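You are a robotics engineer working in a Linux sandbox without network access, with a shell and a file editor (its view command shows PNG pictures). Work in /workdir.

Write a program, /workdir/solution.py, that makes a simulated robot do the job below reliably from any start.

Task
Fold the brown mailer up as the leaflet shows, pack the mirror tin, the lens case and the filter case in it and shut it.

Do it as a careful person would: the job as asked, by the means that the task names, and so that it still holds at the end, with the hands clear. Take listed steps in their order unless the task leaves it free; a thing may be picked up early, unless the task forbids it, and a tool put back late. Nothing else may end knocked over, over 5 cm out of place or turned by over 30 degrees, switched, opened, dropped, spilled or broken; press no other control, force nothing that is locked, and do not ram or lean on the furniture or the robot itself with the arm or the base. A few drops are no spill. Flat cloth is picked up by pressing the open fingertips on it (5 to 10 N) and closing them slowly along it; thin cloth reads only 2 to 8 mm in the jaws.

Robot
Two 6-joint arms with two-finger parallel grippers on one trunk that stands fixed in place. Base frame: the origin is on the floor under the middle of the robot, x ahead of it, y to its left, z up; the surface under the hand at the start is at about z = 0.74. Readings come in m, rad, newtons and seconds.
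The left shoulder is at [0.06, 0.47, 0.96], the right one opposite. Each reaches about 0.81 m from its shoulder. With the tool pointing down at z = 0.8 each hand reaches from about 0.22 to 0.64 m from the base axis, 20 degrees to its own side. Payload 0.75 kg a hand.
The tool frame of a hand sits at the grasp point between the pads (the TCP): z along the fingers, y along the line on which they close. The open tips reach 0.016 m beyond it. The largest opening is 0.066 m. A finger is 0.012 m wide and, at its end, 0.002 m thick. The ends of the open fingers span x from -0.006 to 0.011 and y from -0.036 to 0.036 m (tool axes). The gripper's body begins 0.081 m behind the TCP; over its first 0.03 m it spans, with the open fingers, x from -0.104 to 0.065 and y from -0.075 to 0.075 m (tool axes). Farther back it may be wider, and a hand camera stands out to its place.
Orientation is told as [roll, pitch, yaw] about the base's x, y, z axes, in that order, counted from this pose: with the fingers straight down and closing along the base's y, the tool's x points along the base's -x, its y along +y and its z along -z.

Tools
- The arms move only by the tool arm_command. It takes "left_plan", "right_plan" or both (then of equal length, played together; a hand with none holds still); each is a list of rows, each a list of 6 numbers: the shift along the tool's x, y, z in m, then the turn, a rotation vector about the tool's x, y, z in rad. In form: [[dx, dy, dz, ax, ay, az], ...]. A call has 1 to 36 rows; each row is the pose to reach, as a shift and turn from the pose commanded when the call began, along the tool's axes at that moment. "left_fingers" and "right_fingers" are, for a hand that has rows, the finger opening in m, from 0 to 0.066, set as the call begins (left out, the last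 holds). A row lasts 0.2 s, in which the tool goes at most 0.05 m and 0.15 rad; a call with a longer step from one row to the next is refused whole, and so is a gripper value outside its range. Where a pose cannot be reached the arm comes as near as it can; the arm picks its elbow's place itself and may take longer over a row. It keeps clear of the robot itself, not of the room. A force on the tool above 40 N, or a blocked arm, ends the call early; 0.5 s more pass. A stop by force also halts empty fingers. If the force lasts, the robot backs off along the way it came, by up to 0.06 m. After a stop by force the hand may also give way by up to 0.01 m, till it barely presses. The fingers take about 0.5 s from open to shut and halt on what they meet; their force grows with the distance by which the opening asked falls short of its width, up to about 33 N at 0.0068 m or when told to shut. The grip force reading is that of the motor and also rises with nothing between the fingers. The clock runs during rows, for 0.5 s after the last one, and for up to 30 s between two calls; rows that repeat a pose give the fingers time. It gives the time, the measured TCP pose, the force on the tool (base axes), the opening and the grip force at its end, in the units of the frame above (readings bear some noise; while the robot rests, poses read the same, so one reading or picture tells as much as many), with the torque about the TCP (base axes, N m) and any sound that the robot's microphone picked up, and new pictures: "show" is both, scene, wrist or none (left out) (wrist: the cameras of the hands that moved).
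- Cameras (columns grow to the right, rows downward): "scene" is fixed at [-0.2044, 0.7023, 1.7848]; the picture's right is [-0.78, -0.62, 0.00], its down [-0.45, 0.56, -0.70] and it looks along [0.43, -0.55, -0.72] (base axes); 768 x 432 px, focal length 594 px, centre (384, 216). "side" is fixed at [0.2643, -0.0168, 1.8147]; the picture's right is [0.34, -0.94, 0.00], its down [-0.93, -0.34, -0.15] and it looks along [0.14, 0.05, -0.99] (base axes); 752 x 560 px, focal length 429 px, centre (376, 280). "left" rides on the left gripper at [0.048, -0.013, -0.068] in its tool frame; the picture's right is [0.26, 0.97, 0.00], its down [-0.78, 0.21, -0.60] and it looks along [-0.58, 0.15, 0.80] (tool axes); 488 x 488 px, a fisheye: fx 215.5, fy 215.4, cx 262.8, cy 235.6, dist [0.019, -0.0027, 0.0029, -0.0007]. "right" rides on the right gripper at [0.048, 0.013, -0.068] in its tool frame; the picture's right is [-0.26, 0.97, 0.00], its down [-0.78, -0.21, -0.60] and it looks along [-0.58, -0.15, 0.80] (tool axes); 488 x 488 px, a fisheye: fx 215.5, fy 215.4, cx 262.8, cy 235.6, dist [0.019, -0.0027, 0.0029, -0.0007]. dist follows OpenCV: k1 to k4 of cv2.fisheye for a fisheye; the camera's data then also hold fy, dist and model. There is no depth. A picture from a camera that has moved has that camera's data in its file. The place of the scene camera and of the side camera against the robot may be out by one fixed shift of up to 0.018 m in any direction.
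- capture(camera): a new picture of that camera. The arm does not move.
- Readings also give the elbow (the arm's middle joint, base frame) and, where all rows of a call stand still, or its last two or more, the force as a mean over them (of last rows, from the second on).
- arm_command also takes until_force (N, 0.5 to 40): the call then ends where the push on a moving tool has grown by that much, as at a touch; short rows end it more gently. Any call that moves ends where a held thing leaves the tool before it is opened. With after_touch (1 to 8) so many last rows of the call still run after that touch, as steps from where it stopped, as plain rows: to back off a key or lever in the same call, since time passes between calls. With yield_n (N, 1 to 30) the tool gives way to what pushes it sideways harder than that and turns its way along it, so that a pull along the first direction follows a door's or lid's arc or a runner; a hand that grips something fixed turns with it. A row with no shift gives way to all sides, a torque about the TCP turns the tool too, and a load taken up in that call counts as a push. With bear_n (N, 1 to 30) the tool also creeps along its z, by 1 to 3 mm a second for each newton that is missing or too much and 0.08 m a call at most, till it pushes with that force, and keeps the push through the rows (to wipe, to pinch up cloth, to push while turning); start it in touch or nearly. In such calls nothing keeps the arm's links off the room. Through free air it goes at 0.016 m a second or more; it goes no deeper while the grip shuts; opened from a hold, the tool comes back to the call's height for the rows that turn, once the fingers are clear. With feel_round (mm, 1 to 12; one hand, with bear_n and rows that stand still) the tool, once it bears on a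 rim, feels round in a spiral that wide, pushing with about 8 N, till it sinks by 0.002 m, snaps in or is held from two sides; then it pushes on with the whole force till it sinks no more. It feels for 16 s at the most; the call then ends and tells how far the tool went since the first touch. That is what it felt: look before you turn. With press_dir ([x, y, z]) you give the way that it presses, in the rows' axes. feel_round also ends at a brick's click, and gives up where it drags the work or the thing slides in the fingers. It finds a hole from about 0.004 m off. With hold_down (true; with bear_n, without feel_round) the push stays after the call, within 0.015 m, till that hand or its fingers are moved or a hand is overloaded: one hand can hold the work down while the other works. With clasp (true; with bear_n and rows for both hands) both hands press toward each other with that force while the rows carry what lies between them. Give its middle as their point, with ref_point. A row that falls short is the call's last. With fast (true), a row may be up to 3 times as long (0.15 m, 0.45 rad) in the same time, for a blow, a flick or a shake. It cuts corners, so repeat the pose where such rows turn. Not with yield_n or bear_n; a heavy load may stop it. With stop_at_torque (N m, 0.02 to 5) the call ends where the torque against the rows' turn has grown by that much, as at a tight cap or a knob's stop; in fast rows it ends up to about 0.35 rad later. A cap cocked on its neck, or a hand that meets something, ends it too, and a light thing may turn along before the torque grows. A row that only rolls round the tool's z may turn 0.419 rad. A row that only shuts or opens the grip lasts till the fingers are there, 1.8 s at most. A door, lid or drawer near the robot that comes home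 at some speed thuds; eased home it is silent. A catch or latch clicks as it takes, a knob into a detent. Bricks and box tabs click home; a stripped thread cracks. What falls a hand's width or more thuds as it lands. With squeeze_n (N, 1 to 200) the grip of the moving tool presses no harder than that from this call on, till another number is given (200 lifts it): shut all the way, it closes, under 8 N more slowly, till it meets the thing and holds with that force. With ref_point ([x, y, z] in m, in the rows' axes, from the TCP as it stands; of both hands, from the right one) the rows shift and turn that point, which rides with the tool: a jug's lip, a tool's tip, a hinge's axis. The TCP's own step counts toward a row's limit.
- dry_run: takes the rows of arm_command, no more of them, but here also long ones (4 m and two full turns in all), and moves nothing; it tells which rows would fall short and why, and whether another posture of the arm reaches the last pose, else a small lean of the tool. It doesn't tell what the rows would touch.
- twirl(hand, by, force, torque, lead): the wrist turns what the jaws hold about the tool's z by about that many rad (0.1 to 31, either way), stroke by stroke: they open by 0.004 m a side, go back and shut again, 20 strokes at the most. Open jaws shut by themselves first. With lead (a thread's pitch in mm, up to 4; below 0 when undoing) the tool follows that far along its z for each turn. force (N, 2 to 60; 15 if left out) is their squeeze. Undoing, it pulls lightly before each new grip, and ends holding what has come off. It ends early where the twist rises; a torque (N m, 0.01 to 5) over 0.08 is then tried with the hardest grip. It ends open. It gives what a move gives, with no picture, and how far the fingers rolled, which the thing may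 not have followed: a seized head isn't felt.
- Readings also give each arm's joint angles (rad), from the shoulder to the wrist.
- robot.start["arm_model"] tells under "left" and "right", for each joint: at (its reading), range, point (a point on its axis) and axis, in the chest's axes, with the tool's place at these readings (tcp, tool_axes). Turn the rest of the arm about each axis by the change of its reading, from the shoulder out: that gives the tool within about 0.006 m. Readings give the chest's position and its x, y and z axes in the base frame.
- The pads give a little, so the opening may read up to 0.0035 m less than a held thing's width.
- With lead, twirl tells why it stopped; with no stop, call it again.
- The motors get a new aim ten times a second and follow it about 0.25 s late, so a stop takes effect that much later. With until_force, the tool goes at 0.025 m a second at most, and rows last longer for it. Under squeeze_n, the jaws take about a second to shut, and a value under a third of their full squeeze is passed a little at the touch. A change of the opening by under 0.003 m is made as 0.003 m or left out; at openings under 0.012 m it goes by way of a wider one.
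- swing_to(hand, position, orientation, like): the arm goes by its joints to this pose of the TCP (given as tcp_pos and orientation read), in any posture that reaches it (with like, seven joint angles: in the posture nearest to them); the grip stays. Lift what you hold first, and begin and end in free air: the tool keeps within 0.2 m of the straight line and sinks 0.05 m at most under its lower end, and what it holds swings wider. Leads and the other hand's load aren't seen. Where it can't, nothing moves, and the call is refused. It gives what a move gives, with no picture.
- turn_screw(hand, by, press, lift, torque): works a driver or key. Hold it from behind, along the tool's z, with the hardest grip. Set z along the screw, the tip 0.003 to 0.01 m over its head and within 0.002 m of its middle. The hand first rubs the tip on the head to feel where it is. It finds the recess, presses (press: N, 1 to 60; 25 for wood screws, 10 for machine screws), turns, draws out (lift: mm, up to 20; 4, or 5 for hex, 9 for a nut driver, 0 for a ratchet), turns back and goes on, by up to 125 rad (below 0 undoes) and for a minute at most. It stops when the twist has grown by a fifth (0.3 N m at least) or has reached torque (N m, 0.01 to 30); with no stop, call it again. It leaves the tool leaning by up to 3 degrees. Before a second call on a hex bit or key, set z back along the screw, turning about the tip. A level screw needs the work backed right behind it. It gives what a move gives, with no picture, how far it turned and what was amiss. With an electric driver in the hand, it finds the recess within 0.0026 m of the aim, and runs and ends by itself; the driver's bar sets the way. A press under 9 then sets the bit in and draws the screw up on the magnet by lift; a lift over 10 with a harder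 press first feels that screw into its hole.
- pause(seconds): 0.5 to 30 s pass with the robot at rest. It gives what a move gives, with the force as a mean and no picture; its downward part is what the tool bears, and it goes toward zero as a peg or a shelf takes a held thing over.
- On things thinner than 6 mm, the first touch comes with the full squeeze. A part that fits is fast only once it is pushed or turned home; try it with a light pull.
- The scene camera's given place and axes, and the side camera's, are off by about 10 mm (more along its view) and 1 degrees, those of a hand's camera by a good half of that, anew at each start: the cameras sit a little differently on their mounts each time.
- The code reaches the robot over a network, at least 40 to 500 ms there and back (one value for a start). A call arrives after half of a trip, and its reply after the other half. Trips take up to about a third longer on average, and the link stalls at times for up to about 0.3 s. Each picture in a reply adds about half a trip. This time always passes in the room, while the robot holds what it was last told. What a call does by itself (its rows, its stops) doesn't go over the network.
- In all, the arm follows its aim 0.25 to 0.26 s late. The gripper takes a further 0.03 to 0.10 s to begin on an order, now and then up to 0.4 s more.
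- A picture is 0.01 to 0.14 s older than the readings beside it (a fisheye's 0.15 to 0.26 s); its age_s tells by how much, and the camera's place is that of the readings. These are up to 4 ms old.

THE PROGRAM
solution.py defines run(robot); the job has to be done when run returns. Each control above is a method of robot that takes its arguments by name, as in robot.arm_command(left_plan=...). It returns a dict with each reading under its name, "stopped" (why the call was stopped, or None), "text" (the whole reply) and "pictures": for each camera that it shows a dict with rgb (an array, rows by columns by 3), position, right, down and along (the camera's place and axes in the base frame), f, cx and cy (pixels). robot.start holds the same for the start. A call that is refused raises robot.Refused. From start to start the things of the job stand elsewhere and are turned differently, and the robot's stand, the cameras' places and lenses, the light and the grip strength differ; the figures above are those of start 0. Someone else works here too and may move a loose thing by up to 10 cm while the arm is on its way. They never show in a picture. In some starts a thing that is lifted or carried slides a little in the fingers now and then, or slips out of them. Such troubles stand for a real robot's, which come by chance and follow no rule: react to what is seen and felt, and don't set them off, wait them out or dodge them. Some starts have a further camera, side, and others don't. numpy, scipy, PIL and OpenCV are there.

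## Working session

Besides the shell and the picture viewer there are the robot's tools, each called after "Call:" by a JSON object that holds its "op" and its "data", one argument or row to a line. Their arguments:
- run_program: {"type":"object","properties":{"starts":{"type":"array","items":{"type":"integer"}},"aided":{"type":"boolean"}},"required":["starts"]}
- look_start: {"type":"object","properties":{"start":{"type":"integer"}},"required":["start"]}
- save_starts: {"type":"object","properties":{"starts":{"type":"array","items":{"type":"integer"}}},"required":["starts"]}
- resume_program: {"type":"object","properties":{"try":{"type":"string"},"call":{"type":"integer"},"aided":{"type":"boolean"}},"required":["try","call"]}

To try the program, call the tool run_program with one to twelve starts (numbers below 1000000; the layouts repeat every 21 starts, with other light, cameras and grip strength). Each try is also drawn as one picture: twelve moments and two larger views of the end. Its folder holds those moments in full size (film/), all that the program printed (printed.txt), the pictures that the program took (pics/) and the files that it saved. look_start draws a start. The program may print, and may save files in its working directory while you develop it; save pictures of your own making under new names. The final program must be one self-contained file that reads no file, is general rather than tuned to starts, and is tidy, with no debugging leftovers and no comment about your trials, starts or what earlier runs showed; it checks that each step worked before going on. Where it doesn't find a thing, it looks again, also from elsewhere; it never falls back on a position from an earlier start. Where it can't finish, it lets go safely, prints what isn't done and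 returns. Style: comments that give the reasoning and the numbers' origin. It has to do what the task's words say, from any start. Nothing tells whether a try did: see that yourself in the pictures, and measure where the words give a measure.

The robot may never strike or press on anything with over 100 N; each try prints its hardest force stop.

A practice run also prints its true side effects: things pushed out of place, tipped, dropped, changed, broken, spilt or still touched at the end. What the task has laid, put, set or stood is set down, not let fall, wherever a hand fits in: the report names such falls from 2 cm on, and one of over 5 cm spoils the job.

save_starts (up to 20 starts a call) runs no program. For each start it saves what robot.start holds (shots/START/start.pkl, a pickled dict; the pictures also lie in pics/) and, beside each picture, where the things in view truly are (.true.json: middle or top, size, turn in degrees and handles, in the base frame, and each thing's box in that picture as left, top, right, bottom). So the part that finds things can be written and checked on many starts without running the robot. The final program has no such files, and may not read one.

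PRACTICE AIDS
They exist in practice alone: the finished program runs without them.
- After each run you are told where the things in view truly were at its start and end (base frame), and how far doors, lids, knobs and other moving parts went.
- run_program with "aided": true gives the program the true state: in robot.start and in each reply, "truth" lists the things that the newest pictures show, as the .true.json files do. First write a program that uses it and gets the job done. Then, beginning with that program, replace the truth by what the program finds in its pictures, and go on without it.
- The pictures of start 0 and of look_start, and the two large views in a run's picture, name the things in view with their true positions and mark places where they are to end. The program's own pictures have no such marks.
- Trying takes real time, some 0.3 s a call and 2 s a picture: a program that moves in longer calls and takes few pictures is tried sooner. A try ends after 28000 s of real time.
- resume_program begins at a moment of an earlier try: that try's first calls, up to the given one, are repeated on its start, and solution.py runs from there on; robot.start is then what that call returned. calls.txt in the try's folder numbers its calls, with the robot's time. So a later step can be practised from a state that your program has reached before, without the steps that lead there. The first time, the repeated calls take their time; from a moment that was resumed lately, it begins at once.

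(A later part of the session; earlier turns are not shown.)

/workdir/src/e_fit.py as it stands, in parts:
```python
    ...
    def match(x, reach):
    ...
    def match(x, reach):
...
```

Call:
{"op": "run_program", "data": {
  "starts": [1,2,4,5,6,7],
  "aided": true
}}

```text
start 1: the program ran to its end; ended at 834 s after 351 calls; force stops 1, the hardest at 40 N; side effects: none; picture: runs/057_start1/film.png
truly, at the start (base frame, m): brown mailer middle [0.326, 0.106, 0.741], turned -130.0 degrees; mirror tin middle [0.317, 0.327, 0.748], turned 178.0 degrees; brown mailer inside top [0.329, 0.103, 0.743], turned -130.0 degrees; lens case middle [0.363, 0.402, 0.748], turned -169.0 degrees; filter case middle [0.468, -0.187, 0.748], turned 139.0 degrees; brown mailer right back ear middle [0.315, -0.031, 0.741], turned to 0.0 degrees (shut 90.0, open 0.0); brown mailer right outer wall middle [0.247, 0.011, 0.741], turned to -0.0 degrees (shut 90.0, open 0.0); brown mailer right wall top middle [0.227, -0.013, 0.741], turned to -0.0 degrees (shut 90.0, open 0.0); brown mailer right inner wall middle [0.206, -0.037, 0.741], turned to -0.0 degrees (shut 90.0, open 0.0); brown mailer right lid wing middle [0.382, -0.076, 0.741], turned to 0.0 degrees (shut 90.0, open 0.0); brown mailer left inner wall middle [0.445, 0.249, 0.741], turned to -0.0 degrees (shut 90.0, open 0.0); brown mailer back wall middle [0.388, 0.054, 0.741], turned to -0.0 degrees (shut 90.0, open 0.0); brown mailer right front ear middle [0.193, 0.07, 0.741], turned to -0.0 degrees (shut 90.0, open 0.0); brown mailer left wall top middle [0.425, 0.224, 0.741], turned to -0.0 degrees (shut 90.0, open 0.0); brown mailer left front ear middle [0.337, 0.242, 0.741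], turned to -0.0 degrees (shut 90.0, open 0.0); brown mailer lid middle [0.448, 0.003, 0.741], turned to -0.0 degrees (shut 90.0, open 0.0)
truly, at the end (base frame, m): brown mailer middle [0.386, 0.035, 0.741], turned -99.0 degrees; mirror tin middle [0.472, 0.362, 0.748], turned 28.0 degrees; brown mailer inside top [0.39, 0.035, 0.743], turned -99.0 degrees; lens case middle [0.363, 0.402, 0.748], turned -169.0 degrees; filter case middle [0.379, -0.375, 0.748], turned 0.0 degrees; brown mailer left lid wing middle [0.467, 0.127, 0.849], turned to 1.1 degrees (shut 90.0, open 0.0); brown mailer right lid wing middle [0.439, -0.077, 0.848], turned to -13.0 degrees (shut 90.0, open 0.0); brown mailer left front ear middle [0.371, 0.126, 0.769], turned to 96.7 degrees (shut 90.0, open 0.0); brown mailer left back ear middle [0.432, 0.117, 0.771], turned to 96.0 degrees (shut 90.0, open 0.0); brown mailer right wall top middle [0.371, -0.054, 0.8], turned to 77.9 degrees (shut 90.0, open 0.0); brown mailer left wall top middle [0.41, 0.188, 0.746], turned to 1.0 degrees (shut 90.0, open 0.0); brown mailer left inner wall middle [0.415, 0.219, 0.75], turned to 1.0 degrees (shut 90.0, open 0.0); brown mailer left outer wall middle [0.405, 0.156, 0.744], turned to 4.6 degrees (shut 90.0, open 0.0); brown mailer right outer wall middle [0.371, -0.057, 0.771], turned to 89.6 degrees (shut 90.0, open 0.0); brown mailer right inner wall middle [0.372, -0.05, 0.773], turned to 101.2 degrees (shut 90.0, open 0.0); brown mailer right back ear middle [0.403, -0.059, 0.771], turned to 89.4 degrees (shut 90.0, open 0.0)
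truly, parts that move: brown mailer right back ear turns from 90 (shut) to 0 (open) degrees: 0 at the start, -12.4 to 172 on the way, 89.4 at the end; brown mailer right outer wall turns from 90 (shut) to 0 (open) degrees: -0 at the start, -0 to 90.5 on the way, 89.6 at the end; brown mailer right wall top turns from 90 (shut) to 0 (open) degrees: -0 at the start, -0.2 to 93.7 on the way, 77.9 at the end; brown mailer right inner wall turns from 90 (shut) to 0 (open) degrees: -0 at the start, -0.1 to 108.4 on the way, 101.2 at the end; brown mailer right lid wing turns from 90 (shut) to 0 (open) degrees: 0 at the start, -35.1 to 42.4 on the way, -13 at the end; brown mailer left inner wall turns from 90 (shut) to 0 (open) degrees: -0 at the start, -0 to 1.2 on the way, 1 at the end; brown mailer back wall turns from 90 (shut) to 0 (open) degrees: -0 at the start, -0 to 91.4 on the way, 83.4 at the end; brown mailer right front ear turns from 90 (shut) to 0 (open) degrees: -0 at the start, -51.4 to 172 on the way, 91 at the end
A step was broken off: a move ended early (stopped in row 4 (right hand): the force on the tool passed its limit at 40 N (the readings are from after the stop); the commanded pose is now the measured one).
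STOPPED a move ended early (a row fell short) the side walls 351

start 2: the program ran to its end; ended at 1133 s after 507 calls; force stops 0; side effects: none; picture: runs/057_start2/film.png
truly, at the start (base frame, m): brown mailer middle [0.407, 0.029, 0.741], turned -135.0 degrees; mirror tin middle [0.465, 0.251, 0.748], turned -93.0 degrees; brown mailer inside top [0.409, 0.026, 0.743], turned -135.0 degrees; lens case middle [0.392, 0.385, 0.748], turned -44.0 degrees; filter case middle [0.41, -0.237, 0.748], turned 112.0 degrees; brown mailer right outer wall middle [0.32, -0.058, 0.741], turned to -0.0 degrees (shut 90.0, open 0.0); brown mailer right wall top middle [0.297, -0.081, 0.741], turned to -0.0 degrees (shut 90.0, open 0.0); brown mailer right back ear middle [0.383, -0.106, 0.741], turned to 0.0 degrees (shut 90.0, open 0.0); brown mailer right inner wall middle [0.275, -0.103, 0.741], turned to 0.0 degrees (shut 90.0, open 0.0); brown mailer right front ear middle [0.271, 0.005, 0.741], turned to -0.0 degrees (shut 90.0, open 0.0); brown mailer back wall middle [0.464, -0.028, 0.741], turned to -0.0 degrees (shut 90.0, open 0.0); brown mailer front wall middle [0.35, 0.086, 0.741], turned to 0.0 degrees (shut 90.0, open 0.0); brown mailer right lid wing middle [0.447, -0.157, 0.741], turned to 0.0 degrees (shut 90.0, open 0.0); brown mailer lid middle [0.52, -0.083, 0.741], turned to -0.0 degrees (shut 90.0, open 0.0); brown mailer left back ear middle [0.542, 0.053, 0.741], turned to 0.0 degrees (shut 90.0, open 0.0); brown mailer left outer wall middle [0.493, 0.116, 0.741], turned to -0.0 degrees (shut 90.0, open 0.0)
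truly, at the end (base frame, m): brown mailer middle [0.403, -0.013, 0.741], turned -92.0 degrees; brown mailer right wall top middle [0.4, -0.103, 0.799], turned to 94.8 degrees (shut 90.0, open 0.0); brown mailer left wall top middle [0.407, 0.077, 0.799], turned to 94.5 degrees (shut 90.0, open 0.0); brown mailer right outer wall middle [0.399, -0.107, 0.771], turned to 89.5 degrees (shut 90.0, open 0.0); brown mailer right lid wing middle [0.401, -0.094, 0.776], turned to 94.3 degrees (shut 90.0, open 0.0); brown mailer right inner wall middle [0.4, -0.099, 0.771], turned to 84.5 degrees (shut 90.0, open 0.0); brown mailer left outer wall middle [0.407, 0.08, 0.771], turned to 89.5 degrees (shut 90.0, open 0.0); brown mailer left lid wing middle [0.408, 0.067, 0.776], turned to 93.8 degrees (shut 90.0, open 0.0); brown mailer left inner wall middle [0.407, 0.073, 0.771], turned to 84.8 degrees (shut 90.0, open 0.0); brown mailer lid middle [0.404, -0.013, 0.797], turned to 91.5 degrees (shut 90.0, open 0.0); brown mailer back wall middle [0.454, -0.015, 0.771], turned to 91.2 degrees (shut 90.0, open 0.0); brown mailer front wall middle [0.351, -0.011, 0.77], turned to 89.3 degrees (shut 90.0, open 0.0); leaflet middle [0.813, -0.071, 0.873], turned -89.0 degrees; acetone dropper middle [0.315, -0.602, 0.785], turned -90.0 degrees
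truly, parts that move: brown mailer right outer wall turns from 90 (shut) to 0 (open) degrees: -0 at the start, -0 to 90.6 on the way, 89.5 at the end; brown mailer right wall top turns from 90 (shut) to 0 (open) degrees: -0 at the start, -0.2 to 95.9 on the way, 94.8 at the end; brown mailer right back ear turns from 90 (shut) to 0 (open) degrees: 0 at the start, -11 to 172 on the way, 89.5 at the end; brown mailer right inner wall turns from 90 (shut) to 0 (open) degrees: 0 at the start, 0 to 108.7 on the way, 84.5 at the end; brown mailer right front ear turns from 90 (shut) to 0 (open) degrees: -0 at the start, -44.5 to 172 on the way, 89.4 at the end; brown mailer back wall turns from 90 (shut) to 0 (open) degrees: -0 at the start, -0 to 91.3 on the way, 91.2 at the end; brown mailer front wall turns from 90 (shut) to 0 (open) degrees: 0 at the start, 0 to 152.6 on the way, 89.3 at the end; brown mailer right lid wing turns from 90 (shut) to 0 (open) degrees: 0 at the start, -35.6 to 172 on the way, 94.3 at the end
A step was broken off: a pose is out of the left reach.
A step was broken off: a pose is out of the left reach.
done 1131.5

start 4: the program ran to its end; ended at 1338 s after 579 calls; force stops 0; side effects: none; picture: runs/057_start4/film.png
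truly, at the start (base frame, m): brown mailer middle [0.391, -0.054, 0.741], turned -32.0 degrees; mirror tin middle [0.255, 0.248, 0.748], turned -85.0 degrees; brown mailer inside top [0.393, -0.051, 0.743], turned -32.0 degrees; lens case middle [0.355, 0.378, 0.748], turned 31.0 degrees; filter case middle [0.333, -0.304, 0.748], turned -173.0 degrees; brown mailer front wall middle [0.348, -0.122, 0.741], turned to 0.0 degrees (shut 90.0, open 0.0); brown mailer left front ear middle [0.254, -0.061, 0.741], turned to -0.0 degrees (shut 90.0, open 0.0); brown mailer right front ear middle [0.444, -0.181, 0.741], turned to -0.0 degrees (shut 90.0, open 0.0); brown mailer left outer wall middle [0.288, 0.011, 0.741], turned to -0.0 degrees (shut 90.0, open 0.0); brown mailer right outer wall middle [0.495, -0.12, 0.741], turned to -0.0 degrees (shut 90.0, open 0.0); brown mailer left wall top middle [0.26, 0.028, 0.741], turned to -0.0 degrees (shut 90.0, open 0.0); brown mailer back wall middle [0.434, 0.014, 0.741], turned to -0.0 degrees (shut 90.0, open 0.0); brown mailer right wall top middle [0.522, -0.137, 0.741], turned to -0.0 degrees (shut 90.0, open 0.0); brown mailer left inner wall middle [0.234, 0.045, 0.741], turned to -0.0 degrees (shut 90.0, open 0.0); brown mailer left back ear middle [0.339, 0.073, 0.741], turned to 0.0 degrees (shut 90.0, open 0.0); brown mailer right back ear middle [0.529, -0.048, 0.741], turned to 0.0 degrees (shut 90.0, open 0.0)
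truly, at the end (base frame, m): brown mailer right wall top middle [0.392, -0.095, 0.8], turned to 76.9 degrees (shut 90.0, open 0.0); brown mailer left wall top middle [0.39, 0.085, 0.799], turned to 94.9 degrees (shut 90.0, open 0.0); brown mailer right lid wing middle [0.39, -0.085, 0.785], turned to 94.5 degrees (shut 90.0, open 0.0); brown mailer right outer wall middle [0.392, -0.098, 0.771], turned to 89.7 degrees (shut 90.0, open 0.0); brown mailer left lid wing middle [0.388, 0.076, 0.785], turned to 94.5 degrees (shut 90.0, open 0.0); brown mailer right inner wall middle [0.392, -0.091, 0.773], turned to 102.2 degrees (shut 90.0, open 0.0); brown mailer left outer wall middle [0.39, 0.089, 0.771], turned to 89.5 degrees (shut 90.0, open 0.0); brown mailer left inner wall middle [0.39, 0.082, 0.771], turned to 84.4 degrees (shut 90.0, open 0.0); brown mailer lid middle [0.391, -0.005, 0.805], turned to 81.9 degrees (shut 90.0, open 0.0); brown mailer tuck flap middle [0.342, -0.005, 0.786], turned to 96.8 degrees (shut 90.0, open 0.0); brown mailer front wall middle [0.339, -0.005, 0.77], turned to 89.2 degrees (shut 90.0, open 0.0); brown mailer back wall middle [0.442, -0.004, 0.771], turned to 91.3 degrees (shut 90.0, open 0.0); leaflet middle [0.708, 0.081, 0.873], turned -86.0 degrees
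truly, parts that move: brown mailer front wall turns from 90 (shut) to 0 (open) degrees: 0 at the start, 0 to 156.1 on the way, 89.2 at the end; brown mailer left front ear turns from 90 (shut) to 0 (open) degrees: -0 at the start, -56.9 to 172 on the way, 89.5 at the end; brown mailer right front ear turns from 90 (shut) to 0 (open) degrees: -0 at the start, -56.9 to 172 on the way, 89.5 at the end; brown mailer left outer wall turns from 90 (shut) to 0 (open) degrees: -0 at the start, -0.2 to 90.5 on the way, 89.5 at the end; brown mailer right outer wall turns from 90 (shut) to 0 (open) degrees: -0 at the start, -0 to 90.6 on the way, 89.7 at the end; brown mailer left wall top turns from 90 (shut) to 0 (open) degrees: -0 at the start, -0.2 to 99.7 on the way, 94.9 at the end; brown mailer back wall turns from 90 (shut) to 0 (open) degrees: -0 at the start, -0 to 91.3 on the way, 91.3 at the end; brown mailer right wall top turns from 90 (shut) to 0 (open) degrees: -0 at the start, -0.1 to 83.1 on the way, 76.9 at the end
A step was broken off: a move ended early (a row fell short).
A step was broken off: a pose is out of the left reach.
A step was broken off: a pose is out of the left reach.
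done 1335.9

start 5: the program ran to its end; ended at 1363 s after 548 calls; force stops 0; side effects: none; picture: runs/057_start5/film.png
truly, at the start (base frame, m): brown mailer middle [0.396, 0.126, 0.741], turned -126.0 degrees; mirror tin middle [0.315, 0.36, 0.748], turned -167.0 degrees; brown mailer inside top [0.399, 0.124, 0.743], turned -126.0 degrees; lens case middle [0.395, 0.385, 0.748], turned 46.0 degrees; filter case middle [0.401, -0.162, 0.748], turned 40.0 degrees; brown mailer right back ear middle [0.394, -0.011, 0.741], turned to 0.0 degrees (shut 90.0, open 0.0); brown mailer right outer wall middle [0.324, 0.027, 0.741], turned to -0.0 degrees (shut 90.0, open 0.0); brown mailer right wall top middle [0.305, 0.001, 0.741], turned to -0.0 degrees (shut 90.0, open 0.0); brown mailer right inner wall middle [0.286, -0.024, 0.741], turned to 0.0 degrees (shut 90.0, open 0.0); brown mailer right lid wing middle [0.464, -0.051, 0.741], turned to 0.0 degrees (shut 90.0, open 0.0); brown mailer right front ear middle [0.266, 0.082, 0.741], turned to -0.0 degrees (shut 90.0, open 0.0); brown mailer back wall middle [0.461, 0.079, 0.741], turned to -0.0 degrees (shut 90.0, open 0.0); brown mailer lid middle [0.525, 0.033, 0.741], turned to -0.0 degrees (shut 90.0, open 0.0); brown mailer front wall middle [0.331, 0.173, 0.741], turned to 0.0 degrees (shut 90.0, open 0.0); brown mailer left front ear middle [0.398, 0.264, 0.741], turned to -0.0 degrees (shut 90.0, open 0.0); brown mailer left inner wall middle [0.505, 0.277, 0.741], turned to -0.0 degrees (shut 90.0, open 0.0)
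truly, at the end (base frame, m): brown mailer middle [0.409, 0.004, 0.741], turned -91.0 degrees; mirror tin middle [0.424, 0.052, 0.751], turned 38.0 degrees; brown mailer inside top [0.413, 0.004, 0.743], turned -91.0 degrees; lens case middle [0.425, -0.049, 0.751], turned -83.0 degrees; filter case middle [0.404, -0.003, 0.751], turned -1.0 degrees; brown mailer right lid wing middle [0.438, -0.077, 0.85], turned to 94.8 degrees (shut 90.0, open 0.0); brown mailer left lid wing middle [0.44, 0.083, 0.85], turned to 94.8 degrees (shut 90.0, open 0.0); brown mailer right wall top middle [0.407, -0.086, 0.799], turned to 94.9 degrees (shut 90.0, open 0.0); brown mailer left wall top middle [0.41, 0.094, 0.799], turned to 94.6 degrees (shut 90.0, open 0.0); brown mailer right outer wall middle [0.407, -0.09, 0.771], turned to 89.5 degrees (shut 90.0, open 0.0); brown mailer right inner wall middle [0.407, -0.083, 0.771], turned to 84.3 degrees (shut 90.0, open 0.0); brown mailer left outer wall middle [0.41, 0.097, 0.771], turned to 89.5 degrees (shut 90.0, open 0.0); brown mailer left inner wall middle [0.41, 0.09, 0.771], turned to 84.7 degrees (shut 90.0, open 0.0); brown mailer tuck flap middle [0.439, 0.003, 0.915], turned to 51.4 degrees (shut 90.0, open 0.0); brown mailer lid middle [0.46, 0.003, 0.849], turned to 0.7 degrees (shut 90.0, open 0.0); brown mailer back wall middle [0.46, 0.003, 0.771], turned to 89.8 degrees (shut 90.0, open 0.0)
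truly, parts that move: brown mailer right back ear turns from 90 (shut) to 0 (open) degrees: 0 at the start, -12.7 to 172 on the way, 89.5 at the end; brown mailer right outer wall turns from 90 (shut) to 0 (open) degrees: -0 at the start, -0 to 90.6 on the way, 89.5 at the end; brown mailer right wall top turns from 90 (shut) to 0 (open) degrees: -0 at the start, -0.1 to 95 on the way, 94.9 at the end; brown mailer right inner wall turns from 90 (shut) to 0 (open) degrees: 0 at the start, 0 to 108.9 on the way, 84.3 at the end; brown mailer right lid wing turns from 90 (shut) to 0 (open) degrees: 0 at the start, -30.8 to 172 on the way, 94.8 at the end; brown mailer right front ear turns from 90 (shut) to 0 (open) degrees: -0 at the start, -26.2 to 172 on the way, 89.7 at the end; brown mailer back wall turns from 90 (shut) to 0 (open) degrees: -0 at the start, -0 to 91.8 on the way, 89.8 at the end; brown mailer lid turns from 90 (shut) to 0 (open) degrees: -0 at the start, -15.9 to 26.7 on the way, 0.7 at the end
A step was broken off: the filter case is not in the fingers.
A step was broken off: a pose is out of the left reach.
A step was broken off: a pose is out of the left reach.
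A step was broken off: a pose is out of the right reach.
A step was broken off: a pose is out of the left reach.
STOPPED the card does not stay folded shutting the lid 548

start 6: the program ran to its end; ended at 681 s after 338 calls; force stops 0; side effects: none; picture: runs/057_start6/film.png
truly, at the start (base frame, m): brown mailer middle [0.312, 0.051, 0.741], turned -112.0 degrees; mirror tin middle [0.268, 0.269, 0.748], turned -87.0 degrees; brown mailer inside top [0.316, 0.049, 0.743], turned -112.0 degrees; lens case middle [0.328, 0.388, 0.748], turned 98.0 degrees; filter case middle [0.384, -0.217, 0.748], turned 38.0 degrees; brown mailer right outer wall middle [0.266, -0.063, 0.741], turned to -0.0 degrees (shut 90.0, open 0.0); brown mailer right wall top middle [0.254, -0.093, 0.741], turned to -0.0 degrees (shut 90.0, open 0.0); brown mailer right back ear middle [0.343, -0.083, 0.741], turned to 0.0 degrees (shut 90.0, open 0.0); brown mailer right front ear middle [0.196, -0.024, 0.741], turned to -0.0 degrees (shut 90.0, open 0.0); brown mailer right inner wall middle [0.242, -0.122, 0.741], turned to -0.0 degrees (shut 90.0, open 0.0); brown mailer back wall middle [0.387, 0.02, 0.741], turned to -0.0 degrees (shut 90.0, open 0.0); brown mailer front wall middle [0.238, 0.081, 0.741], turned to 0.0 degrees (shut 90.0, open 0.0); brown mailer right lid wing middle [0.421, -0.105, 0.741], turned to 0.0 degrees (shut 90.0, open 0.0); brown mailer left inner wall middle [0.383, 0.223, 0.741], turned to -0.0 degrees (shut 90.0, open 0.0); brown mailer lid middle [0.46, -0.01, 0.741], turned to -0.0 degrees (shut 90.0, open 0.0); brown mailer left wall top middle [0.371, 0.194, 0.741], turned to -0.0 degrees (shut 90.0, open 0.0)
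truly, at the end (base frame, m): brown mailer middle [0.397, 0.02, 0.741], turned -88.0 degrees; mirror tin middle [0.443, 0.361, 0.748], turned 123.0 degrees; brown mailer inside top [0.401, 0.02, 0.743], turned -88.0 degrees; lens case middle [0.328, 0.388, 0.748], turned 98.0 degrees; filter case middle [0.387, -0.38, 0.748], turned -180.0 degrees; brown mailer left lid wing middle [0.444, 0.125, 0.85], turned to -0.2 degrees (shut 90.0, open 0.0); brown mailer right lid wing middle [0.456, -0.08, 0.85], turned to -15.6 degrees (shut 90.0, open 0.0); brown mailer right wall top middle [0.4, -0.07, 0.8], turned to 78.9 degrees (shut 90.0, open 0.0); brown mailer right outer wall middle [0.4, -0.073, 0.771], turned to 89.6 degrees (shut 90.0, open 0.0); brown mailer left back ear middle [0.423, 0.11, 0.769], turned to 91.8 degrees (shut 90.0, open 0.0); brown mailer left inner wall middle [0.391, 0.206, 0.744], turned to 1.0 degrees (shut 90.0, open 0.0); brown mailer right inner wall middle [0.4, -0.066, 0.773], turned to 100.3 degrees (shut 90.0, open 0.0); brown mailer left front ear middle [0.362, 0.109, 0.771], turned to 90.5 degrees (shut 90.0, open 0.0); brown mailer left wall top middle [0.392, 0.175, 0.743], turned to 0.9 degrees (shut 90.0, open 0.0); brown mailer right front ear middle [0.368, -0.071, 0.771], turned to 89.7 degrees (shut 90.0, open 0.0); brown mailer left outer wall middle [0.393, 0.143, 0.742], turned to 0.9 degrees (shut 90.0, open 0.0)
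truly, parts that move: brown mailer right outer wall turns from 90 (shut) to 0 (open) degrees: -0 at the start, -0 to 90.6 on the way, 89.6 at the end; brown mailer right wall top turns from 90 (shut) to 0 (open) degrees: -0 at the start, -0.2 to 92 on the way, 78.9 at the end; brown mailer right back ear turns from 90 (shut) to 0 (open) degrees: 0 at the start, -10.5 to 172 on the way, 89.5 at the end; brown mailer right front ear turns from 90 (shut) to 0 (open) degrees: -0 at the start, -50 to 172 on the way, 89.7 at the end; brown mailer right inner wall turns from 90 (shut) to 0 (open) degrees: -0 at the start, -0 to 109 on the way, 100.3 at the end; brown mailer back wall turns from 90 (shut) to 0 (open) degrees: -0 at the start, -0 to 91.9 on the way, 91.3 at the end; brown mailer front wall turns from 90 (shut) to 0 (open) degrees: 0 at the start, 0 to 154.1 on the way, 83.7 at the end; brown mailer right lid wing turns from 90 (shut) to 0 (open) degrees: 0 at the start, -35.4 to 32.1 on the way, -15.6 at the end
A step was broken off: a move ended early (a row fell short).
A step was broken off: a move ended early (a row fell short).
A step was broken off: a move ended early (a row fell short).
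A step was broken off: a move ended early (a row fell short).
STOPPED the right wall does not lock the side walls 338

start 7: the program ran to its end; ended at 1235 s after 593 calls; force stops 0; side effects: none; picture: runs/057_start7/film.png
truly, at the start (base frame, m): brown mailer middle [0.421, -0.027, 0.741], turned -141.0 degrees; mirror tin middle [0.344, 0.378, 0.748], turned -19.0 degrees; brown mailer inside top [0.423, -0.03, 0.743], turned -141.0 degrees; lens case middle [0.269, 0.122, 0.748], turned -24.0 degrees; filter case middle [0.405, -0.331, 0.748], turned -143.0 degrees; brown mailer right outer wall middle [0.325, -0.104, 0.741], turned to -0.0 degrees (shut 90.0, open 0.0); brown mailer right wall top middle [0.3, -0.124, 0.741], turned to -0.0 degrees (shut 90.0, open 0.0); brown mailer front wall middle [0.37, 0.035, 0.741], turned to 0.0 degrees (shut 90.0, open 0.0); brown mailer right inner wall middle [0.276, -0.144, 0.741], turned to -0.0 degrees (shut 90.0, open 0.0); brown mailer right back ear middle [0.383, -0.159, 0.741], turned to 0.0 degrees (shut 90.0, open 0.0); brown mailer left front ear middle [0.459, 0.105, 0.741], turned to -0.0 degrees (shut 90.0, open 0.0); brown mailer right front ear middle [0.284, -0.036, 0.741], turned to -0.0 degrees (shut 90.0, open 0.0); brown mailer right lid wing middle [0.441, -0.216, 0.741], turned to 0.0 degrees (shut 90.0, open 0.0); brown mailer back wall middle [0.471, -0.09, 0.741], turned to -0.0 degrees (shut 90.0, open 0.0); brown mailer left outer wall middle [0.516, 0.05, 0.741], turned to -0.0 degrees (shut 90.0, open 0.0); brown mailer lid middle [0.521, -0.151, 0.741], turned to -0.0 degrees (shut 90.0, open 0.0)
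truly, at the end (base frame, m): brown mailer left wall top middle [0.393, 0.092, 0.8], turned to 80.9 degrees (shut 90.0, open 0.0); brown mailer right wall top middle [0.399, -0.088, 0.799], turned to 94.8 degrees (shut 90.0, open 0.0); brown mailer left outer wall middle [0.392, 0.095, 0.771], turned to 89.6 degrees (shut 90.0, open 0.0); brown mailer right outer wall middle [0.399, -0.091, 0.771], turned to 89.5 degrees (shut 90.0, open 0.0); brown mailer left inner wall middle [0.393, 0.088, 0.772], turned to 98.3 degrees (shut 90.0, open 0.0); brown mailer right lid wing middle [0.4, -0.078, 0.776], turned to 94.2 degrees (shut 90.0, open 0.0); brown mailer right inner wall middle [0.399, -0.084, 0.771], turned to 84.4 degrees (shut 90.0, open 0.0); brown mailer lid middle [0.396, 0.002, 0.797], turned to 91.5 degrees (shut 90.0, open 0.0); brown mailer back wall middle [0.447, 0.004, 0.771], turned to 91.2 degrees (shut 90.0, open 0.0); brown mailer front wall middle [0.344, 0.0, 0.77], turned to 89.2 degrees (shut 90.0, open 0.0); leaflet middle [0.75, 0.128, 0.873], turned -96.0 degrees; acetone dropper middle [0.265, -0.552, 0.785], turned -90.0 degrees; lens tissue pack middle [0.355, -0.573, 0.771], turned -90.0 degrees
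truly, parts that move: brown mailer right outer wall turns from 90 (shut) to 0 (open) degrees: -0 at the start, -0 to 90.6 on the way, 89.5 at the end; brown mailer right wall top turns from 90 (shut) to 0 (open) degrees: -0 at the start, -0.1 to 95.1 on the way, 94.8 at the end; brown mailer front wall turns from 90 (shut) to 0 (open) degrees: 0 at the start, 0 to 152.8 on the way, 89.2 at the end; brown mailer right inner wall turns from 90 (shut) to 0 (open) degrees: -0 at the start, -0 to 108.7 on the way, 84.4 at the end; brown mailer right back ear turns from 90 (shut) to 0 (open) degrees: 0 at the start, -11.9 to 172 on the way, 89.5 at the end; brown mailer left front ear turns from 90 (shut) to 0 (open) degrees: -0 at the start, -45.5 to 172 on the way, 89.5 at the end; brown mailer right front ear turns from 90 (shut) to 0 (open) degrees: -0 at the start, -45.5 to 172 on the way, 89.4 at the end; brown mailer right lid wing turns from 90 (shut) to 0 (open) degrees: 0 at the start, -29.9 to 172 on the way, 94.2 at the end
A step was broken off: the filter case is not in the fingers.
A step was broken off: the filter case is not in the fingers.
A step was broken off: a pose is out of the left reach.
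done 1233.8
```

```bash
cd /workdir; cat > lg.py <<'E'
import sys,re
# compact log: only changed hinges are shown
def show(run,a=0,b=9999):
    print('==',run); prev={}
    for l in open(f'runs/{run}/log.txt'):
        l=l.rstrip(); m=re.match(r'(\d+) (\d+s) (.*?) (-?\d+ -?\d+ -?\d+) ((?:[a-z]+-?\d+ ?)*) ?\| ?(.*)',l)
        if m:
            n=int(m[1]); cur=dict(re.findall(r'([a-z]+)(-?\d+)',m[5]))
            ch=' '.join(k+cur.get(k,'0') for k in {**prev,**cur} if abs(int(cur.get(k,0))-int(prev.get(k,0)))>2); prev={k:(cur.get(k,0) if abs(int(cur.get(k,0))-int(prev.get(k,0)))>2 else prev.get(k,0)) for k in {**prev,**cur}}
            l='%s %s %s %s|%s'%(m[1],m[3],m[4],ch,re.sub(r'^-?\d+ -?\d+ -?\d+','',m[6]).replace(' 0.',' .'))
        else: n=show.n
        show.n=n
        if a<=n<=b: print(l.replace('.0,',',').replace('.0]',']').replace(', ',',').replace("'",''))
for x in sys.argv[1:]:
    p=x.split(':'); show.n=0; show(p[0],*map(int,p[1:]))
E
python3 lg.py 057_start1 057_start6:150 057_start4:150
```

```text
== 057_start1
  lens18 [5,-2,178] 0.59
  filt18 [6,-3,2] 0.52
  mirr18 [3,-3,-178] 0.72
21 survey 11 1.2 1.8 326 106 -130 |  1.0
  filt1 [4,-5,-1] 0.73
34 park l 326 106 -130 |  .99
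  mirr1 [3,-3,-178] 0.71
47 park l 326 106 -130 |  1.01
52 drag r 320 31 -131 |  .99
57 drag r 317 9 -98 |  1.0
62 drag r 313 2 -92 |  1.0
  lens16 [5,-4,178] 0.52
  filt16 [3,-11,0] 0.49
  mirr16 [4,-2,-28] 0.66
81 survey 23 1.2 1.8 313 2 -92 |  1.0
91 crease_wing r 314 1 -92 rw19|  1.0
103 lift_back r 315 2 -91 b40|  .91
115 fold_back r 316 1 -91 b85 l11|  .98
120 drag r 381 5 -90 |  .99
  STOP 126 crease_front:1027 stopped in row 4 (right hand): the held thing left the tool; the commanded pose is now the measured one
135 crease_front r 382 5 -90 b78 f12|  .99
145 lift_front r 386 4 -89 f43|  .99
156 fold_front r 392 7 -86 f92 lfe-26 rfe-26|  .94
178 fold_ears r 394 8 -86 b74 l7 f83 rfe95 rbe95|  .95
200 fold_ears l 394 6 -85 rw15 lfe96 lbe96|  .97
214 lean_lid r 398 3 -82 rw-13 b82 l-4 lbe88| lbe+10 .97
219 drag r 389 5 -87 | lbe+10 .97
224 drag r 386 4 -89 | lbe+10 .98
238 crease_side r 388 4 -89 f89| lbe+10 rt-6 ri+7 .96
252 crease_side r 391 5 -88 | lbe+10 rt-6 ri+6 .97
266 crease_side r 391 7 -87 b79 rt7| lbe+10 rt-6 ri+4 .96
280 crease_side r 392 11 -87 ri4| lbe+10 rt-6 ri+4 .96
295 lift_side r 393 12 -87 rt12 ro38| lbe+10 ro+9 rt-21 .89
323 roll_side r 397 25 -83 rfe90 rbe90 rt74 ri105 ro90 lo5| lbe+8 rfe+6 rbe+6 ro-43 rt+30 ri-29 .91
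333 carry r 384 4 -91 b82 l0| lbe+8 rfe+6 rbe+6 ro-43 rt+29 ri-29 .89
  STOP 342 roll_side:1234 stopped in row 4 (right hand): the force on the tool passed its limit at 40 N (the readings are from after the stop); the commande
  TROUBLE 342 a move ended early (stopped in row 4 (right hand): the force on the tool passed its limit at 40 N (the readings are from after the stop); the commanded pose is now the measured one) [roll_side,go,move]
  STOP 349 look:1459 [right hand out of reach,approached as far as the arm can: row 4 (row 4: joint 4 at its end (1 is at the shoulder); short by 0.0
351 roll_side r 386 35 -99 lbe96 rt78 ri101| rbe+6 ro-43 rt+26 ri-26
== 057_start6
168 fold_ears r 398 3 -87 l12 f84 rfe94 rbe93|  .97
190 fold_ears l 399 3 -87 lfe94 lbe94|  1.0
204 lean_lid r 402 3 -84 rw-16 b82 l-18 lbe88| lbe+7 .97
218 crease_side r 405 4 -83 l0 f89 rt9 ri4| lbe+6 .97
223 drag r 397 2 -87 | lbe+6 .95
238 lift_side r 398 4 -86 b79 ro41| lbe+6 1.01
266 roll_side r 393 6 -87 b82 f84 rfe89 rbe89 rt76 ri103 ro90| lbe+7 rfe+4 rbe+5 ro-35 rt+33 ri-25 .92
  STOP 273 roll_side:1229 ["right hand out of reach,approached as far as the arm can: row 6 (row 6: the arm cant take that pose from this posture; short b
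  TROUBLE 273 a move ended early (a row fell short) [roll_side,go,move]
284 roll_side r 397 5 -87 b90 lfe91 lbe91| rfe+4 rbe+5 ro-35 rt+31 ri-23 .92
  STOP 291 roll_side:1229 ["right hand out of reach,approached as far as the arm can: row 6 (row 6: the arm cant take that pose from this posture; short b
  TROUBLE 291 a move ended early (a row fell short) [roll_side,go,move]
302 roll_side r 398 6 -86 | lbe+5 rfe+4 ro-35 rt+30 ri-23 .91
  STOP 309 roll_side:1229 ["right hand out of reach,approached as far as the arm can: row 6 (row 6: the arm cant take that pose from this posture; short b
  TROUBLE 309 a move ended early (a row fell short) [roll_side,go,move]
320 roll_side r 399 12 -87 | rfe+4 ro-35 rt+30 ri-22 .91
  STOP 327 roll_side:1229 ["right hand out of reach,approached as far as the arm can: row 6 (row 6: the arm cant take that pose from this posture; short b
  TROUBLE 327 a move ended early (a row fell short) [roll_side,go,move]
338 roll_side r 397 20 -88 rt79 ri100| ro-35 rt+30 ri-22 .9
== 057_start4
150 lift_front r 388 2 -89 f44|  .98
161 fold_front r 394 3 -87 f93 lfe-30 rfe-30|  .94
  STOP 177 swing_flap:1078 stopped in row 2 (right hand): the held thing left the tool; the commanded pose is now the measured one
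188 fold_ears r 394 3 -87 l10 f81 rfe96 rbe96|  .98
210 fold_ears l 395 4 -86 rw11 b80 l7 lfe96 lbe28|  .98
224 fold_ears l 393 4 -84 b74 lbe95|  1.0
238 lean_lid r 395 2 -83 rw-16 b80 l-3 lbe89| lbe+5 .97
243 drag r 390 2 -88 | lbe+5 .97
257 crease_side r 392 2 -87 f90 rt3 ri16| lbe+5 rt+4 ri-7 .97
272 lift_side r 396 3 -86 ro40| lbe+5 rt+7 ri-9 .99
300 roll_side r 392 4 -87 l0 f87 rfe90 rbe90 rt74 ri105 ro90| rfe+6 rbe+6 ro-46 rt+13 ri-33 .9
  STOP 307 roll_side:1229 ["right hand out of reach,approached as far as the arm can: row 7 (row 7: the arm cant take that pose from this posture; short b
  TROUBLE 307 a move ended early (a row fell short) [roll_side,go,move]
318 roll_side r 370 -25 -78 f91 lbe86| lbe+8 rfe+7 rbe+6 rt+13 ri-33 .91
328 carry r 389 2 -90 | lbe+8 rbe+6 rt+13 ri-33 .96
337 lock_side r 390 0 -90 b88 rt78 ri101| lbe+8 rt+20 ri-8 .97
351 crease_side l 392 -1 -90 lo3 lt10 li5| lbe+8 rt+20 ri-8 .96
366 lift_side l 392 -3 -90 lbe89 lo40| lbe+4 rt+20 ri-8 .96
394 roll_side l 385 -10 -90 lfe89 lo90 lt80 li99| lo+5 lt+18 li-4 rt+20 ri-8 .99
  mirr1 [-1,-2,-109] 0.65
409 put_in l 385 -10 -90 | lo+5 lt+17 li-4 rt+20 ri-8 .97
  inside {mirr: [-21,11]} [(mirr,-23,13,11,35)]
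418 push_to_end l 385 -10 -90 | lo+5 lt+17 li-4 rt+20 ri-8 .97
  inside {mirr: [-45,13]} [(mirr,-48,14,11,34)]
427 push_to_end l 386 -10 -90 | lo+5 lt+17 li-4 rt+20 ri-8 .98
  inside {mirr: [-45,11]} [(mirr,-47,14,11,34)]
436 push_to_end l 386 -10 -90 | lo+5 lt+17 li-4 rt+20 ri-8 .98
  inside {mirr: [-44,13]} [(mirr,-48,14,11,34)]
445 push_to_end l 386 -10 -90 | lo+5 lt+18 li-4 rt+20 ri-8 .98
  inside {mirr: [-45,12]} [(mirr,-48,14,11,34)]
454 push_to_end l 386 -10 -90 | lo+5 lt+17 li-4 rt+21 ri-8 .97
  inside {mirr: [-45,11]} [(mirr,-48,14,11,34)]
  lens1 [1,-2,-1] 0.80
471 put_in l 386 -10 -90 | lo+5 lt+17 li-4 rt+20 ri-8 .97
  inside {lens: [25,15],mirr: [-45,12]} [(lens,23,16,11,0),(mirr,-48,14,11,34)]
480 push_to_end l 386 -8 -90 | lo+5 lt+17 li-4 rt+21 ri-8 .97
  inside {lens: [52,20],mirr: [-44,13]} [(lens,49,20,11,12),(mirr,-48,14,11,34)]
  filt1 [3,-3,0] 0.80
497 put_in l 386 -8 -90 | lo+5 lt+18 li-4 rt+20 ri-8 .99
  inside {lens: [51,21],filt: [6,-6],mirr: [-45,12]} [(lens,50,21,11,11),(filt,5,-6,11,-89),(mirr,-48,14,11,34)]
517 fold_wing r 386 -8 -89 rw94 l-3| lo+5 lt+17 li-4 rt+21 ri-9 .98
535 fold_wing l 387 -7 -90 lw95| lo+5 lt+17 rt+21 ri-9 .96
548 fold_tuck l 389 -6 -92 l0 t51| lo+4 lt+17 rt+21 ri-9 .98
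  TROUBLE 550 a pose is out of the left reach [shut_lid,go,move]
557 shut_lid l 389 -5 -92 | lt+17 rt+21 ri-9 1.01
  TROUBLE 559 a pose is out of the left reach [shut_lid,go,move]
566 shut_lid l 392 -2 -91 | lt+17 rt+21 ri-9 .98
579 shut_lid r 391 -5 -89 b91 l82 lt95 li84 t97| l+4 t-8 li+10 rt+21 ri-9 .93
```

```bash
cd /workdir && python3 lg.py 057_start2 057_start5 057_start7 | grep -v "^[0-9]* drag\|^  ....1[68] \|_back\|_front\|_wing r.*| *1.0$" | cut -c1-150 | sed 's/ l[bf]e+[0-9]*//g; s/ r[bf]e+[0-9]*//g; s/; the commanded.*//; s/ | */|/'
```

```text
== 057_start2
21 survey 12 0.9 2.0 407 29 -135|.99
  filt1 [0,-1,-1] 0.73
34 park l 407 29 -135|.99
  mirr1 [5,-5,93] 0.77
47 park l 407 29 -135|1.0
86 survey 24 1.0 1.9 315 3 -91|1.0
96 crease_wing r 315 3 -91 rw16|  1.01
178 fold_ears r 391 1 -88 l10 f84 rfe95 rbe95|  .96
200 fold_ears l 390 4 -87 rw12 lfe94 lbe95|  .97
214 lean_lid r 391 1 -85 rw-16 b81 l-18 lbe89| .98
228 crease_side r 393 2 -85 l0 f89 rt9 ri5| rt-5 .97
243 lift_side r 394 3 -85 ro42| rt-4 1.0
267 roll_side r 395 3 -85 b88 rfe90 rbe89 rt80 ri99 ro90| rt+17 ri-5 .97
281 crease_side l 396 2 -85 lt8 li6| rt+17 ri-5 .96
296 lift_side l 397 2 -85 lo41| rt+17 ri-5 .97
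322 roll_side l 395 -4 -86 lfe90 lt80 li100 lo90| lo+6 lt+6 li-5 rt+16 ri-4 .98
  mirr1 [8,-5,-118] 0.64
337 put_in l 395 -4 -86|lo+6 lt+6 li-5 rt+16 ri-4 .98
  inside {mirr: [-19,14]} [(mirr,-24,15,11,42)]
346 push_to_end l 398 -8 -89|lo+6 lt+6 li-5 rt+16 ri-4 .99
  inside {mirr: [-51,17]} [(mirr,-52,16,11,37)]
  lens1 [10,-3,89] 0.86
363 put_in l 399 -8 -89|lo+6 lt+6 li-5 rt+17 ri-4 .99
  inside {lens: [25,15],mirr: [-51,17]} [(lens,23,15,11,-90),(mirr,-52,16,11,37)]
372 push_to_end l 398 -8 -89|lo+6 lt+6 li-5 rt+17 ri-4 .98
  inside {lens: [47,19],mirr: [-51,16]} [(lens,47,20,11,-79),(mirr,-52,16,11,37)]
381 push_to_end l 399 -8 -90|lo+6 lt+6 li-5 rt+17 ri-4 .99
  inside {lens: [47,19],mirr: [-51,16]} [(lens,47,20,11,-79),(mirr,-52,16,11,37)]
390 push_to_end l 399 -7 -90|lo+6 lt+6 li-5 rt+17 ri-4 .98
  inside {lens: [49,19],mirr: [-51,15]} [(lens,48,19,11,-79),(mirr,-52,16,11,37)]
  filt1 [0,-5,179] 0.82
407 put_in l 400 -8 -90|lo+6 lt+6 li-5 rt+17 ri-4 1.0
  inside {lens: [49,19],filt: [2,-2],mirr: [-49,15]} [(lens,48,19,11,-79),(filt,-0,-2,11,90),(mirr,-52,16,11,37)]
427 fold_wing r 400 -6 -90 rw94| lo+6 lt+5 rt+17 ri-4 .99
445 fold_wing l 400 -5 -91 lw95| lo+6 lt+5 rt+16 ri-4 .95
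458 fold_tuck l 402 -6 -92 rt95 ri84 t51| lo+6 lt+5 ri+10 .97
  TROUBLE 460 a pose is out of the left reach [shut_lid,go,move]
467 shut_lid l 402 -6 -92|lo+5 lt+5 ri+10 .99
  TROUBLE 469 a pose is out of the left reach [shut_lid,go,move]
476 shut_lid l 402 -6 -92|lo+5 lt+5 ri+10 1.01
  STOP 482 shut_lid:1341 stopped in row 2 (right hand): the held thing left the tool
494 shut_lid r 402 -11 -90 b91 l47 lt95 li84 t60| lo+5 lt-9 li+11 ri+9 .98
507 shut_lid l 403 -13 -92 l92 t88| l-4 lo+5 lt-9 li+10 ri+9 1.0
== 057_start5
21 survey 12 1.1 2.0 396 126 -126|.99
  filt1 [5,-2,-1] 0.74
34 park l 396 126 -126|.99
68 survey 24 1.0 2.3 314 2 -91|1.0
78 crease_wing r 314 1 -91 rw18|  .99
170 fold_ears r 389 1 -90 b74 l8 f82 rfe96 rbe95|  .93
192 fold_ears l 387 3 -89 rw14 lfe96 lbe96| rw+4 .95
206 lean_lid r 389 1 -87 rw-8 b81 l-16 lbe88| .98
220 crease_side r 390 1 -87 l0 f88 rt9| rt-5 .96
235 lift_side r 391 3 -87 b78 ro41 ri4| .99
262 roll_side r 383 3 -88 b88 rfe89 rbe89 rt79 ro90 ri100| rt+6 ri-5 .97
276 crease_side l 385 4 -88 lt9 li4| rt+6 ri-5 .96
291 lift_side l 384 4 -88 lt12 lo41| rt+6 ri-5 .97
317 roll_side l 382 2 -90 lfe90 lt80 li99 lo90| lo+6 lt+17 li-5 rt+6 ri-5 .98
  mirr1 [5,-4,167] 0.72
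332 put_in l 382 2 -90|lo+6 lt+17 li-5 rt+6 ri-5 .97
  inside {mirr: [-19,18]} [(mirr,-24,17,11,133)]
341 push_to_end l 383 1 -90|lo+6 lt+17 li-5 rt+6 ri-5 .95
  inside {mirr: [-44,18]} [(mirr,-49,19,11,129)]
350 push_to_end l 383 0 -90|lo+7 lt+17 li-5 rt+6 ri-5 .96
  inside {mirr: [-44,18]} [(mirr,-49,19,11,129)]
359 push_to_end l 383 0 -90|lo+7 lt+18 li-5 rt+6 ri-5 .97
  inside {mirr: [-43,19]} [(mirr,-48,17,11,130)]
368 push_to_end l 384 0 -91|lo+7 lt+18 li-5 ro+4 rt+6 ri-5 .97
  inside {mirr: [-43,19]} [(mirr,-48,17,11,129)]
377 push_to_end l 384 0 -91|lo+7 lt+17 li-5 ro+5 rt+6 ri-5 .97
  inside {mirr: [-45,18]} [(mirr,-49,18,11,129)]
  lens1 [7,-3,-1] 0.86
394 put_in l 384 0 -91|lo+7 lt+18 li-5 ro+5 rt+6 ri-5 .96
  inside {lens: [29,18],mirr: [-43,18]} [(lens,25,16,11,0),(mirr,-48,18,11,129)]
403 push_to_end l 384 1 -91|lo+7 lt+18 li-5 ro+5 rt+6 ri-5 .97
  inside {lens: [44,23],mirr: [-52,18]} [(lens,47,22,11,12),(mirr,-48,18,11,129)]
412 push_to_end l 384 2 -91|lo+7 lt+18 li-5 ro+5 rt+6 ri-5 .96
  inside {lens: [45,23],mirr: [-51,18]} [(lens,48,22,11,12),(mirr,-48,18,11,129)]
421 push_to_end l 384 3 -91|lo+7 lt+17 li-5 ro+5 rt+6 ri-5 .95
  inside {lens: [47,23],mirr: [-51,18]} [(lens,49,23,11,12),(mirr,-49,17,11,130)]
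430 push_to_end l 384 3 -92|lo+7 lt+17 li-5 ro+5 rt+6 ri-5 .96
  inside {lens: [54,24],mirr: [-44,18]} [(lens,49,24,11,12),(mirr,-49,17,11,130)]
  filt1 [4,-3,-180] 0.76
  TROUBLE 436 the filter case is not in the fingers [put_in,__enter__,carrying]
443 put_in l 384 3 -92|lo+7 lt+17 li-5 ro+5 rt+6 ri-5 .95
  inside {lens: [54,24],mirr: [-44,17]} [(lens,49,24,11,12),(mirr,-49,17,11,130)]
  filt1 [3,-1,178] 0.41
  filt1 [5,-3,178] 0.75
461 put_in l 384 3 -92|lo+7 lt+17 li-5 ro+5 rt+6 ri-5 .94
  inside {lens: [49,25],filt: [3,1],mirr: [-51,17]} [(lens,51,24,11,11),(filt,6,-1,11,90),(mirr,-49,17,11,130)]
481 fold_wing r 384 6 -91 rw95| lo+7 lt+17 li-5 ro+4 rt+6 ri-5 .94
499 fold_wing l 386 4 -92 lw95| lo+7 lt+16 li-5 ro+4 rt+6 ri-5 .93
512 fold_tuck l 388 4 -93 t51| lo+6 lt+16 li-5 ro+4 rt+6 ri-5 .92
  TROUBLE 514 a pose is out of the left reach [shut_lid,go,move]
521 shut_lid l 388 5 -94 rt84 ri95| lo+6 lt+16 li-5 .98
  TROUBLE 523 a pose is out of the left reach [shut_lid,go,move]
530 shut_lid l 406 10 -88|lo+6 lt+16 li-5 .99
  TROUBLE 532 a pose is out of the right reach [shut_lid,go,move]
539 shut_lid r 406 10 -88 lt95 li85| lo+6 li+9 .95
  TROUBLE 541 a pose is out of the left reach [shut_lid,go,move]
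548 shut_lid l 409 4 -91 rt95 ri84| lo+6 li+9 rt-9 ri+11 .98
== 057_start7
21 survey 12 0.8 1.5 421 -27 -141|.99
  lens1 [1,0,90] 0.80
34 park l 421 -27 -141|.99
  filt1 [1,1,179] 0.76
47 park l 421 -27 -141|.99
86 survey 24 0.8 1.1 320 0 -92|.99
188 fold_ears r 401 2 -88 l10 f83 rfe94 rbe94|  .95
  STOP 204 swing_flap:1078 stopped in row 2 (left hand): the held thing left the tool
215 fold_ears l 403 2 -87 rw12 b78 lfe95 lbe94|  .95
229 lean_lid r 411 -3 -80 rw-9 b83 l-23 lfe81 lbe84| .95
253 crease_side r 393 1 -87 b80 l-5 f90 ri15| rt+5 ri-7 .94
268 lift_side r 395 3 -86 ro39 rt4| rt+8 ri-9 .99
292 roll_side r 399 1 -86 b88 lfe75 rfe90 rbe89 lbe90 ri100 ro90 rt79| rt+18 ri-7 .96
306 crease_side l 398 -1 -86 lt10 li4| lt-6 li+4 rt+18 ri-7 .97
321 lift_side l 402 1 -86 lfe89 lt16 lo39| lt-4 rt+18 ri-7 .98
349 roll_side l 394 -4 -86 lt78 li101 lo90| lo+13 lt-46 li-29 rt+17 ri-6 .98
358 lock_side l 395 -4 -86|lo+6 lt+17 li-5 rt+18 ri-6 .98
  mirr1 [-2,0,19] 0.75
373 put_in l 395 -4 -86|lo+6 lt+17 li-5 rt+18 ri-6 .97
  inside {mirr: [-21,15]} [(mirr,-22,15,11,-94)]
382 push_to_end l 396 -5 -87|lo+6 lt+17 li-5 rt+18 ri-6 .97
  inside {mirr: [-43,13]} [(mirr,-46,16,11,-94)]
391 push_to_end l 396 -4 -87|lo+6 lt+17 li-5 rt+18 ri-6 .97
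  inside {mirr: [-42,15]} [(mirr,-46,15,11,-94)]
400 push_to_end l 397 -5 -87|lo+6 lt+17 li-5 rt+18 ri-6 .96
  inside {mirr: [-43,14]} [(mirr,-46,15,11,-94)]
409 push_to_end l 397 -5 -87|lo+6 lt+17 li-5 rt+18 ri-6 .97
  inside {mirr: [-43,13]} [(mirr,-46,15,11,-94)]
418 push_to_end l 397 -4 -87|lo+6 lt+17 li-5 rt+18 ri-6 .98
  inside {mirr: [-41,14]} [(mirr,-46,15,11,-94)]
  lens1 [-2,3,-180] 0.85
435 put_in l 397 -4 -87|lo+6 lt+17 li-5 ro+4 rt+18 ri-6 .98
  inside {lens: [27,15],mirr: [-45,14]} [(lens,26,16,11,90),(mirr,-46,15,11,-94)]
444 push_to_end l 396 -3 -87|lo+6 lt+17 li-5 ro+4 rt+18 ri-6 .97
  inside {lens: [49,20],mirr: [-50,16]} [(lens,51,18,11,99),(mirr,-46,15,11,-94)]
  filt1 [-1,0,0] 0.80
  STOP 452 put_in:1599 stopped in row 14 (right hand): the held thing left the tool
  TROUBLE 453 the filter case is not in the fingers [put_in,check]
464 put_in l 397 -4 -87|lo+6 lt+17 li-5 ro+4 rt+18 ri-6 .97
  inside {lens: [52,19],mirr: [-44,14]} [(lens,51,18,11,99),(mirr,-46,15,11,-94)]
  filt1 [-1,1,1] 0.61
  filt1 [-1,1,1] 0.72
  TROUBLE 471 the filter case is not in the fingers [put_in,__enter__,carrying]
478 put_in l 397 -4 -87|lo+6 lt+17 li-5 ro+4 rt+18 ri-6 .97
  inside {lens: [52,19],mirr: [-44,13]} [(lens,51,18,11,99),(mirr,-46,15,11,-94)]
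  filt1 [-1,0,1] 0.39
  filt1 [-1,0,1] 0.73
496 put_in l 397 -4 -87|lo+6 lt+17 li-5 ro+4 rt+18 ri-6 .97
  inside {lens: [52,19],filt: [5,-2],mirr: [-44,14]} [(lens,51,18,11,99),(filt,5,-1,11,-91),(mirr,-46,15,11,-94)]
516 fold_wing r 396 -3 -87 rw20 b91 l0| lo+6 lt+17 li-5 ro+4 rt+18 ri-6 .97
534 fold_wing r 394 -1 -86 rw95| lo+6 lt+17 li-5 ro+4 rt+18 ri-6 .96
552 fold_wing l 396 -2 -87 lt81 li98 lw95| lo+6 lt+17 li-4 ro+4 rt+18 ri-6 .97
565 fold_tuck l 399 -2 -88 ri84 rt95 t50| lo+5 lt+17 li-4 ro+4 ri+9 .96
  TROUBLE 567 a pose is out of the left reach [shut_lid,go,move]
574 shut_lid l 399 -2 -88|lo+5 lt+17 li-4 ro+4 ri+9 .97
587 shut_lid l 395 1 -88 l82 t97| t-7 lt+17 li-4 ri+9 .98
593 shut_lid r 395 1 -88 l92 t88| l-4 lt+17 li-4 ri+9 .98
```

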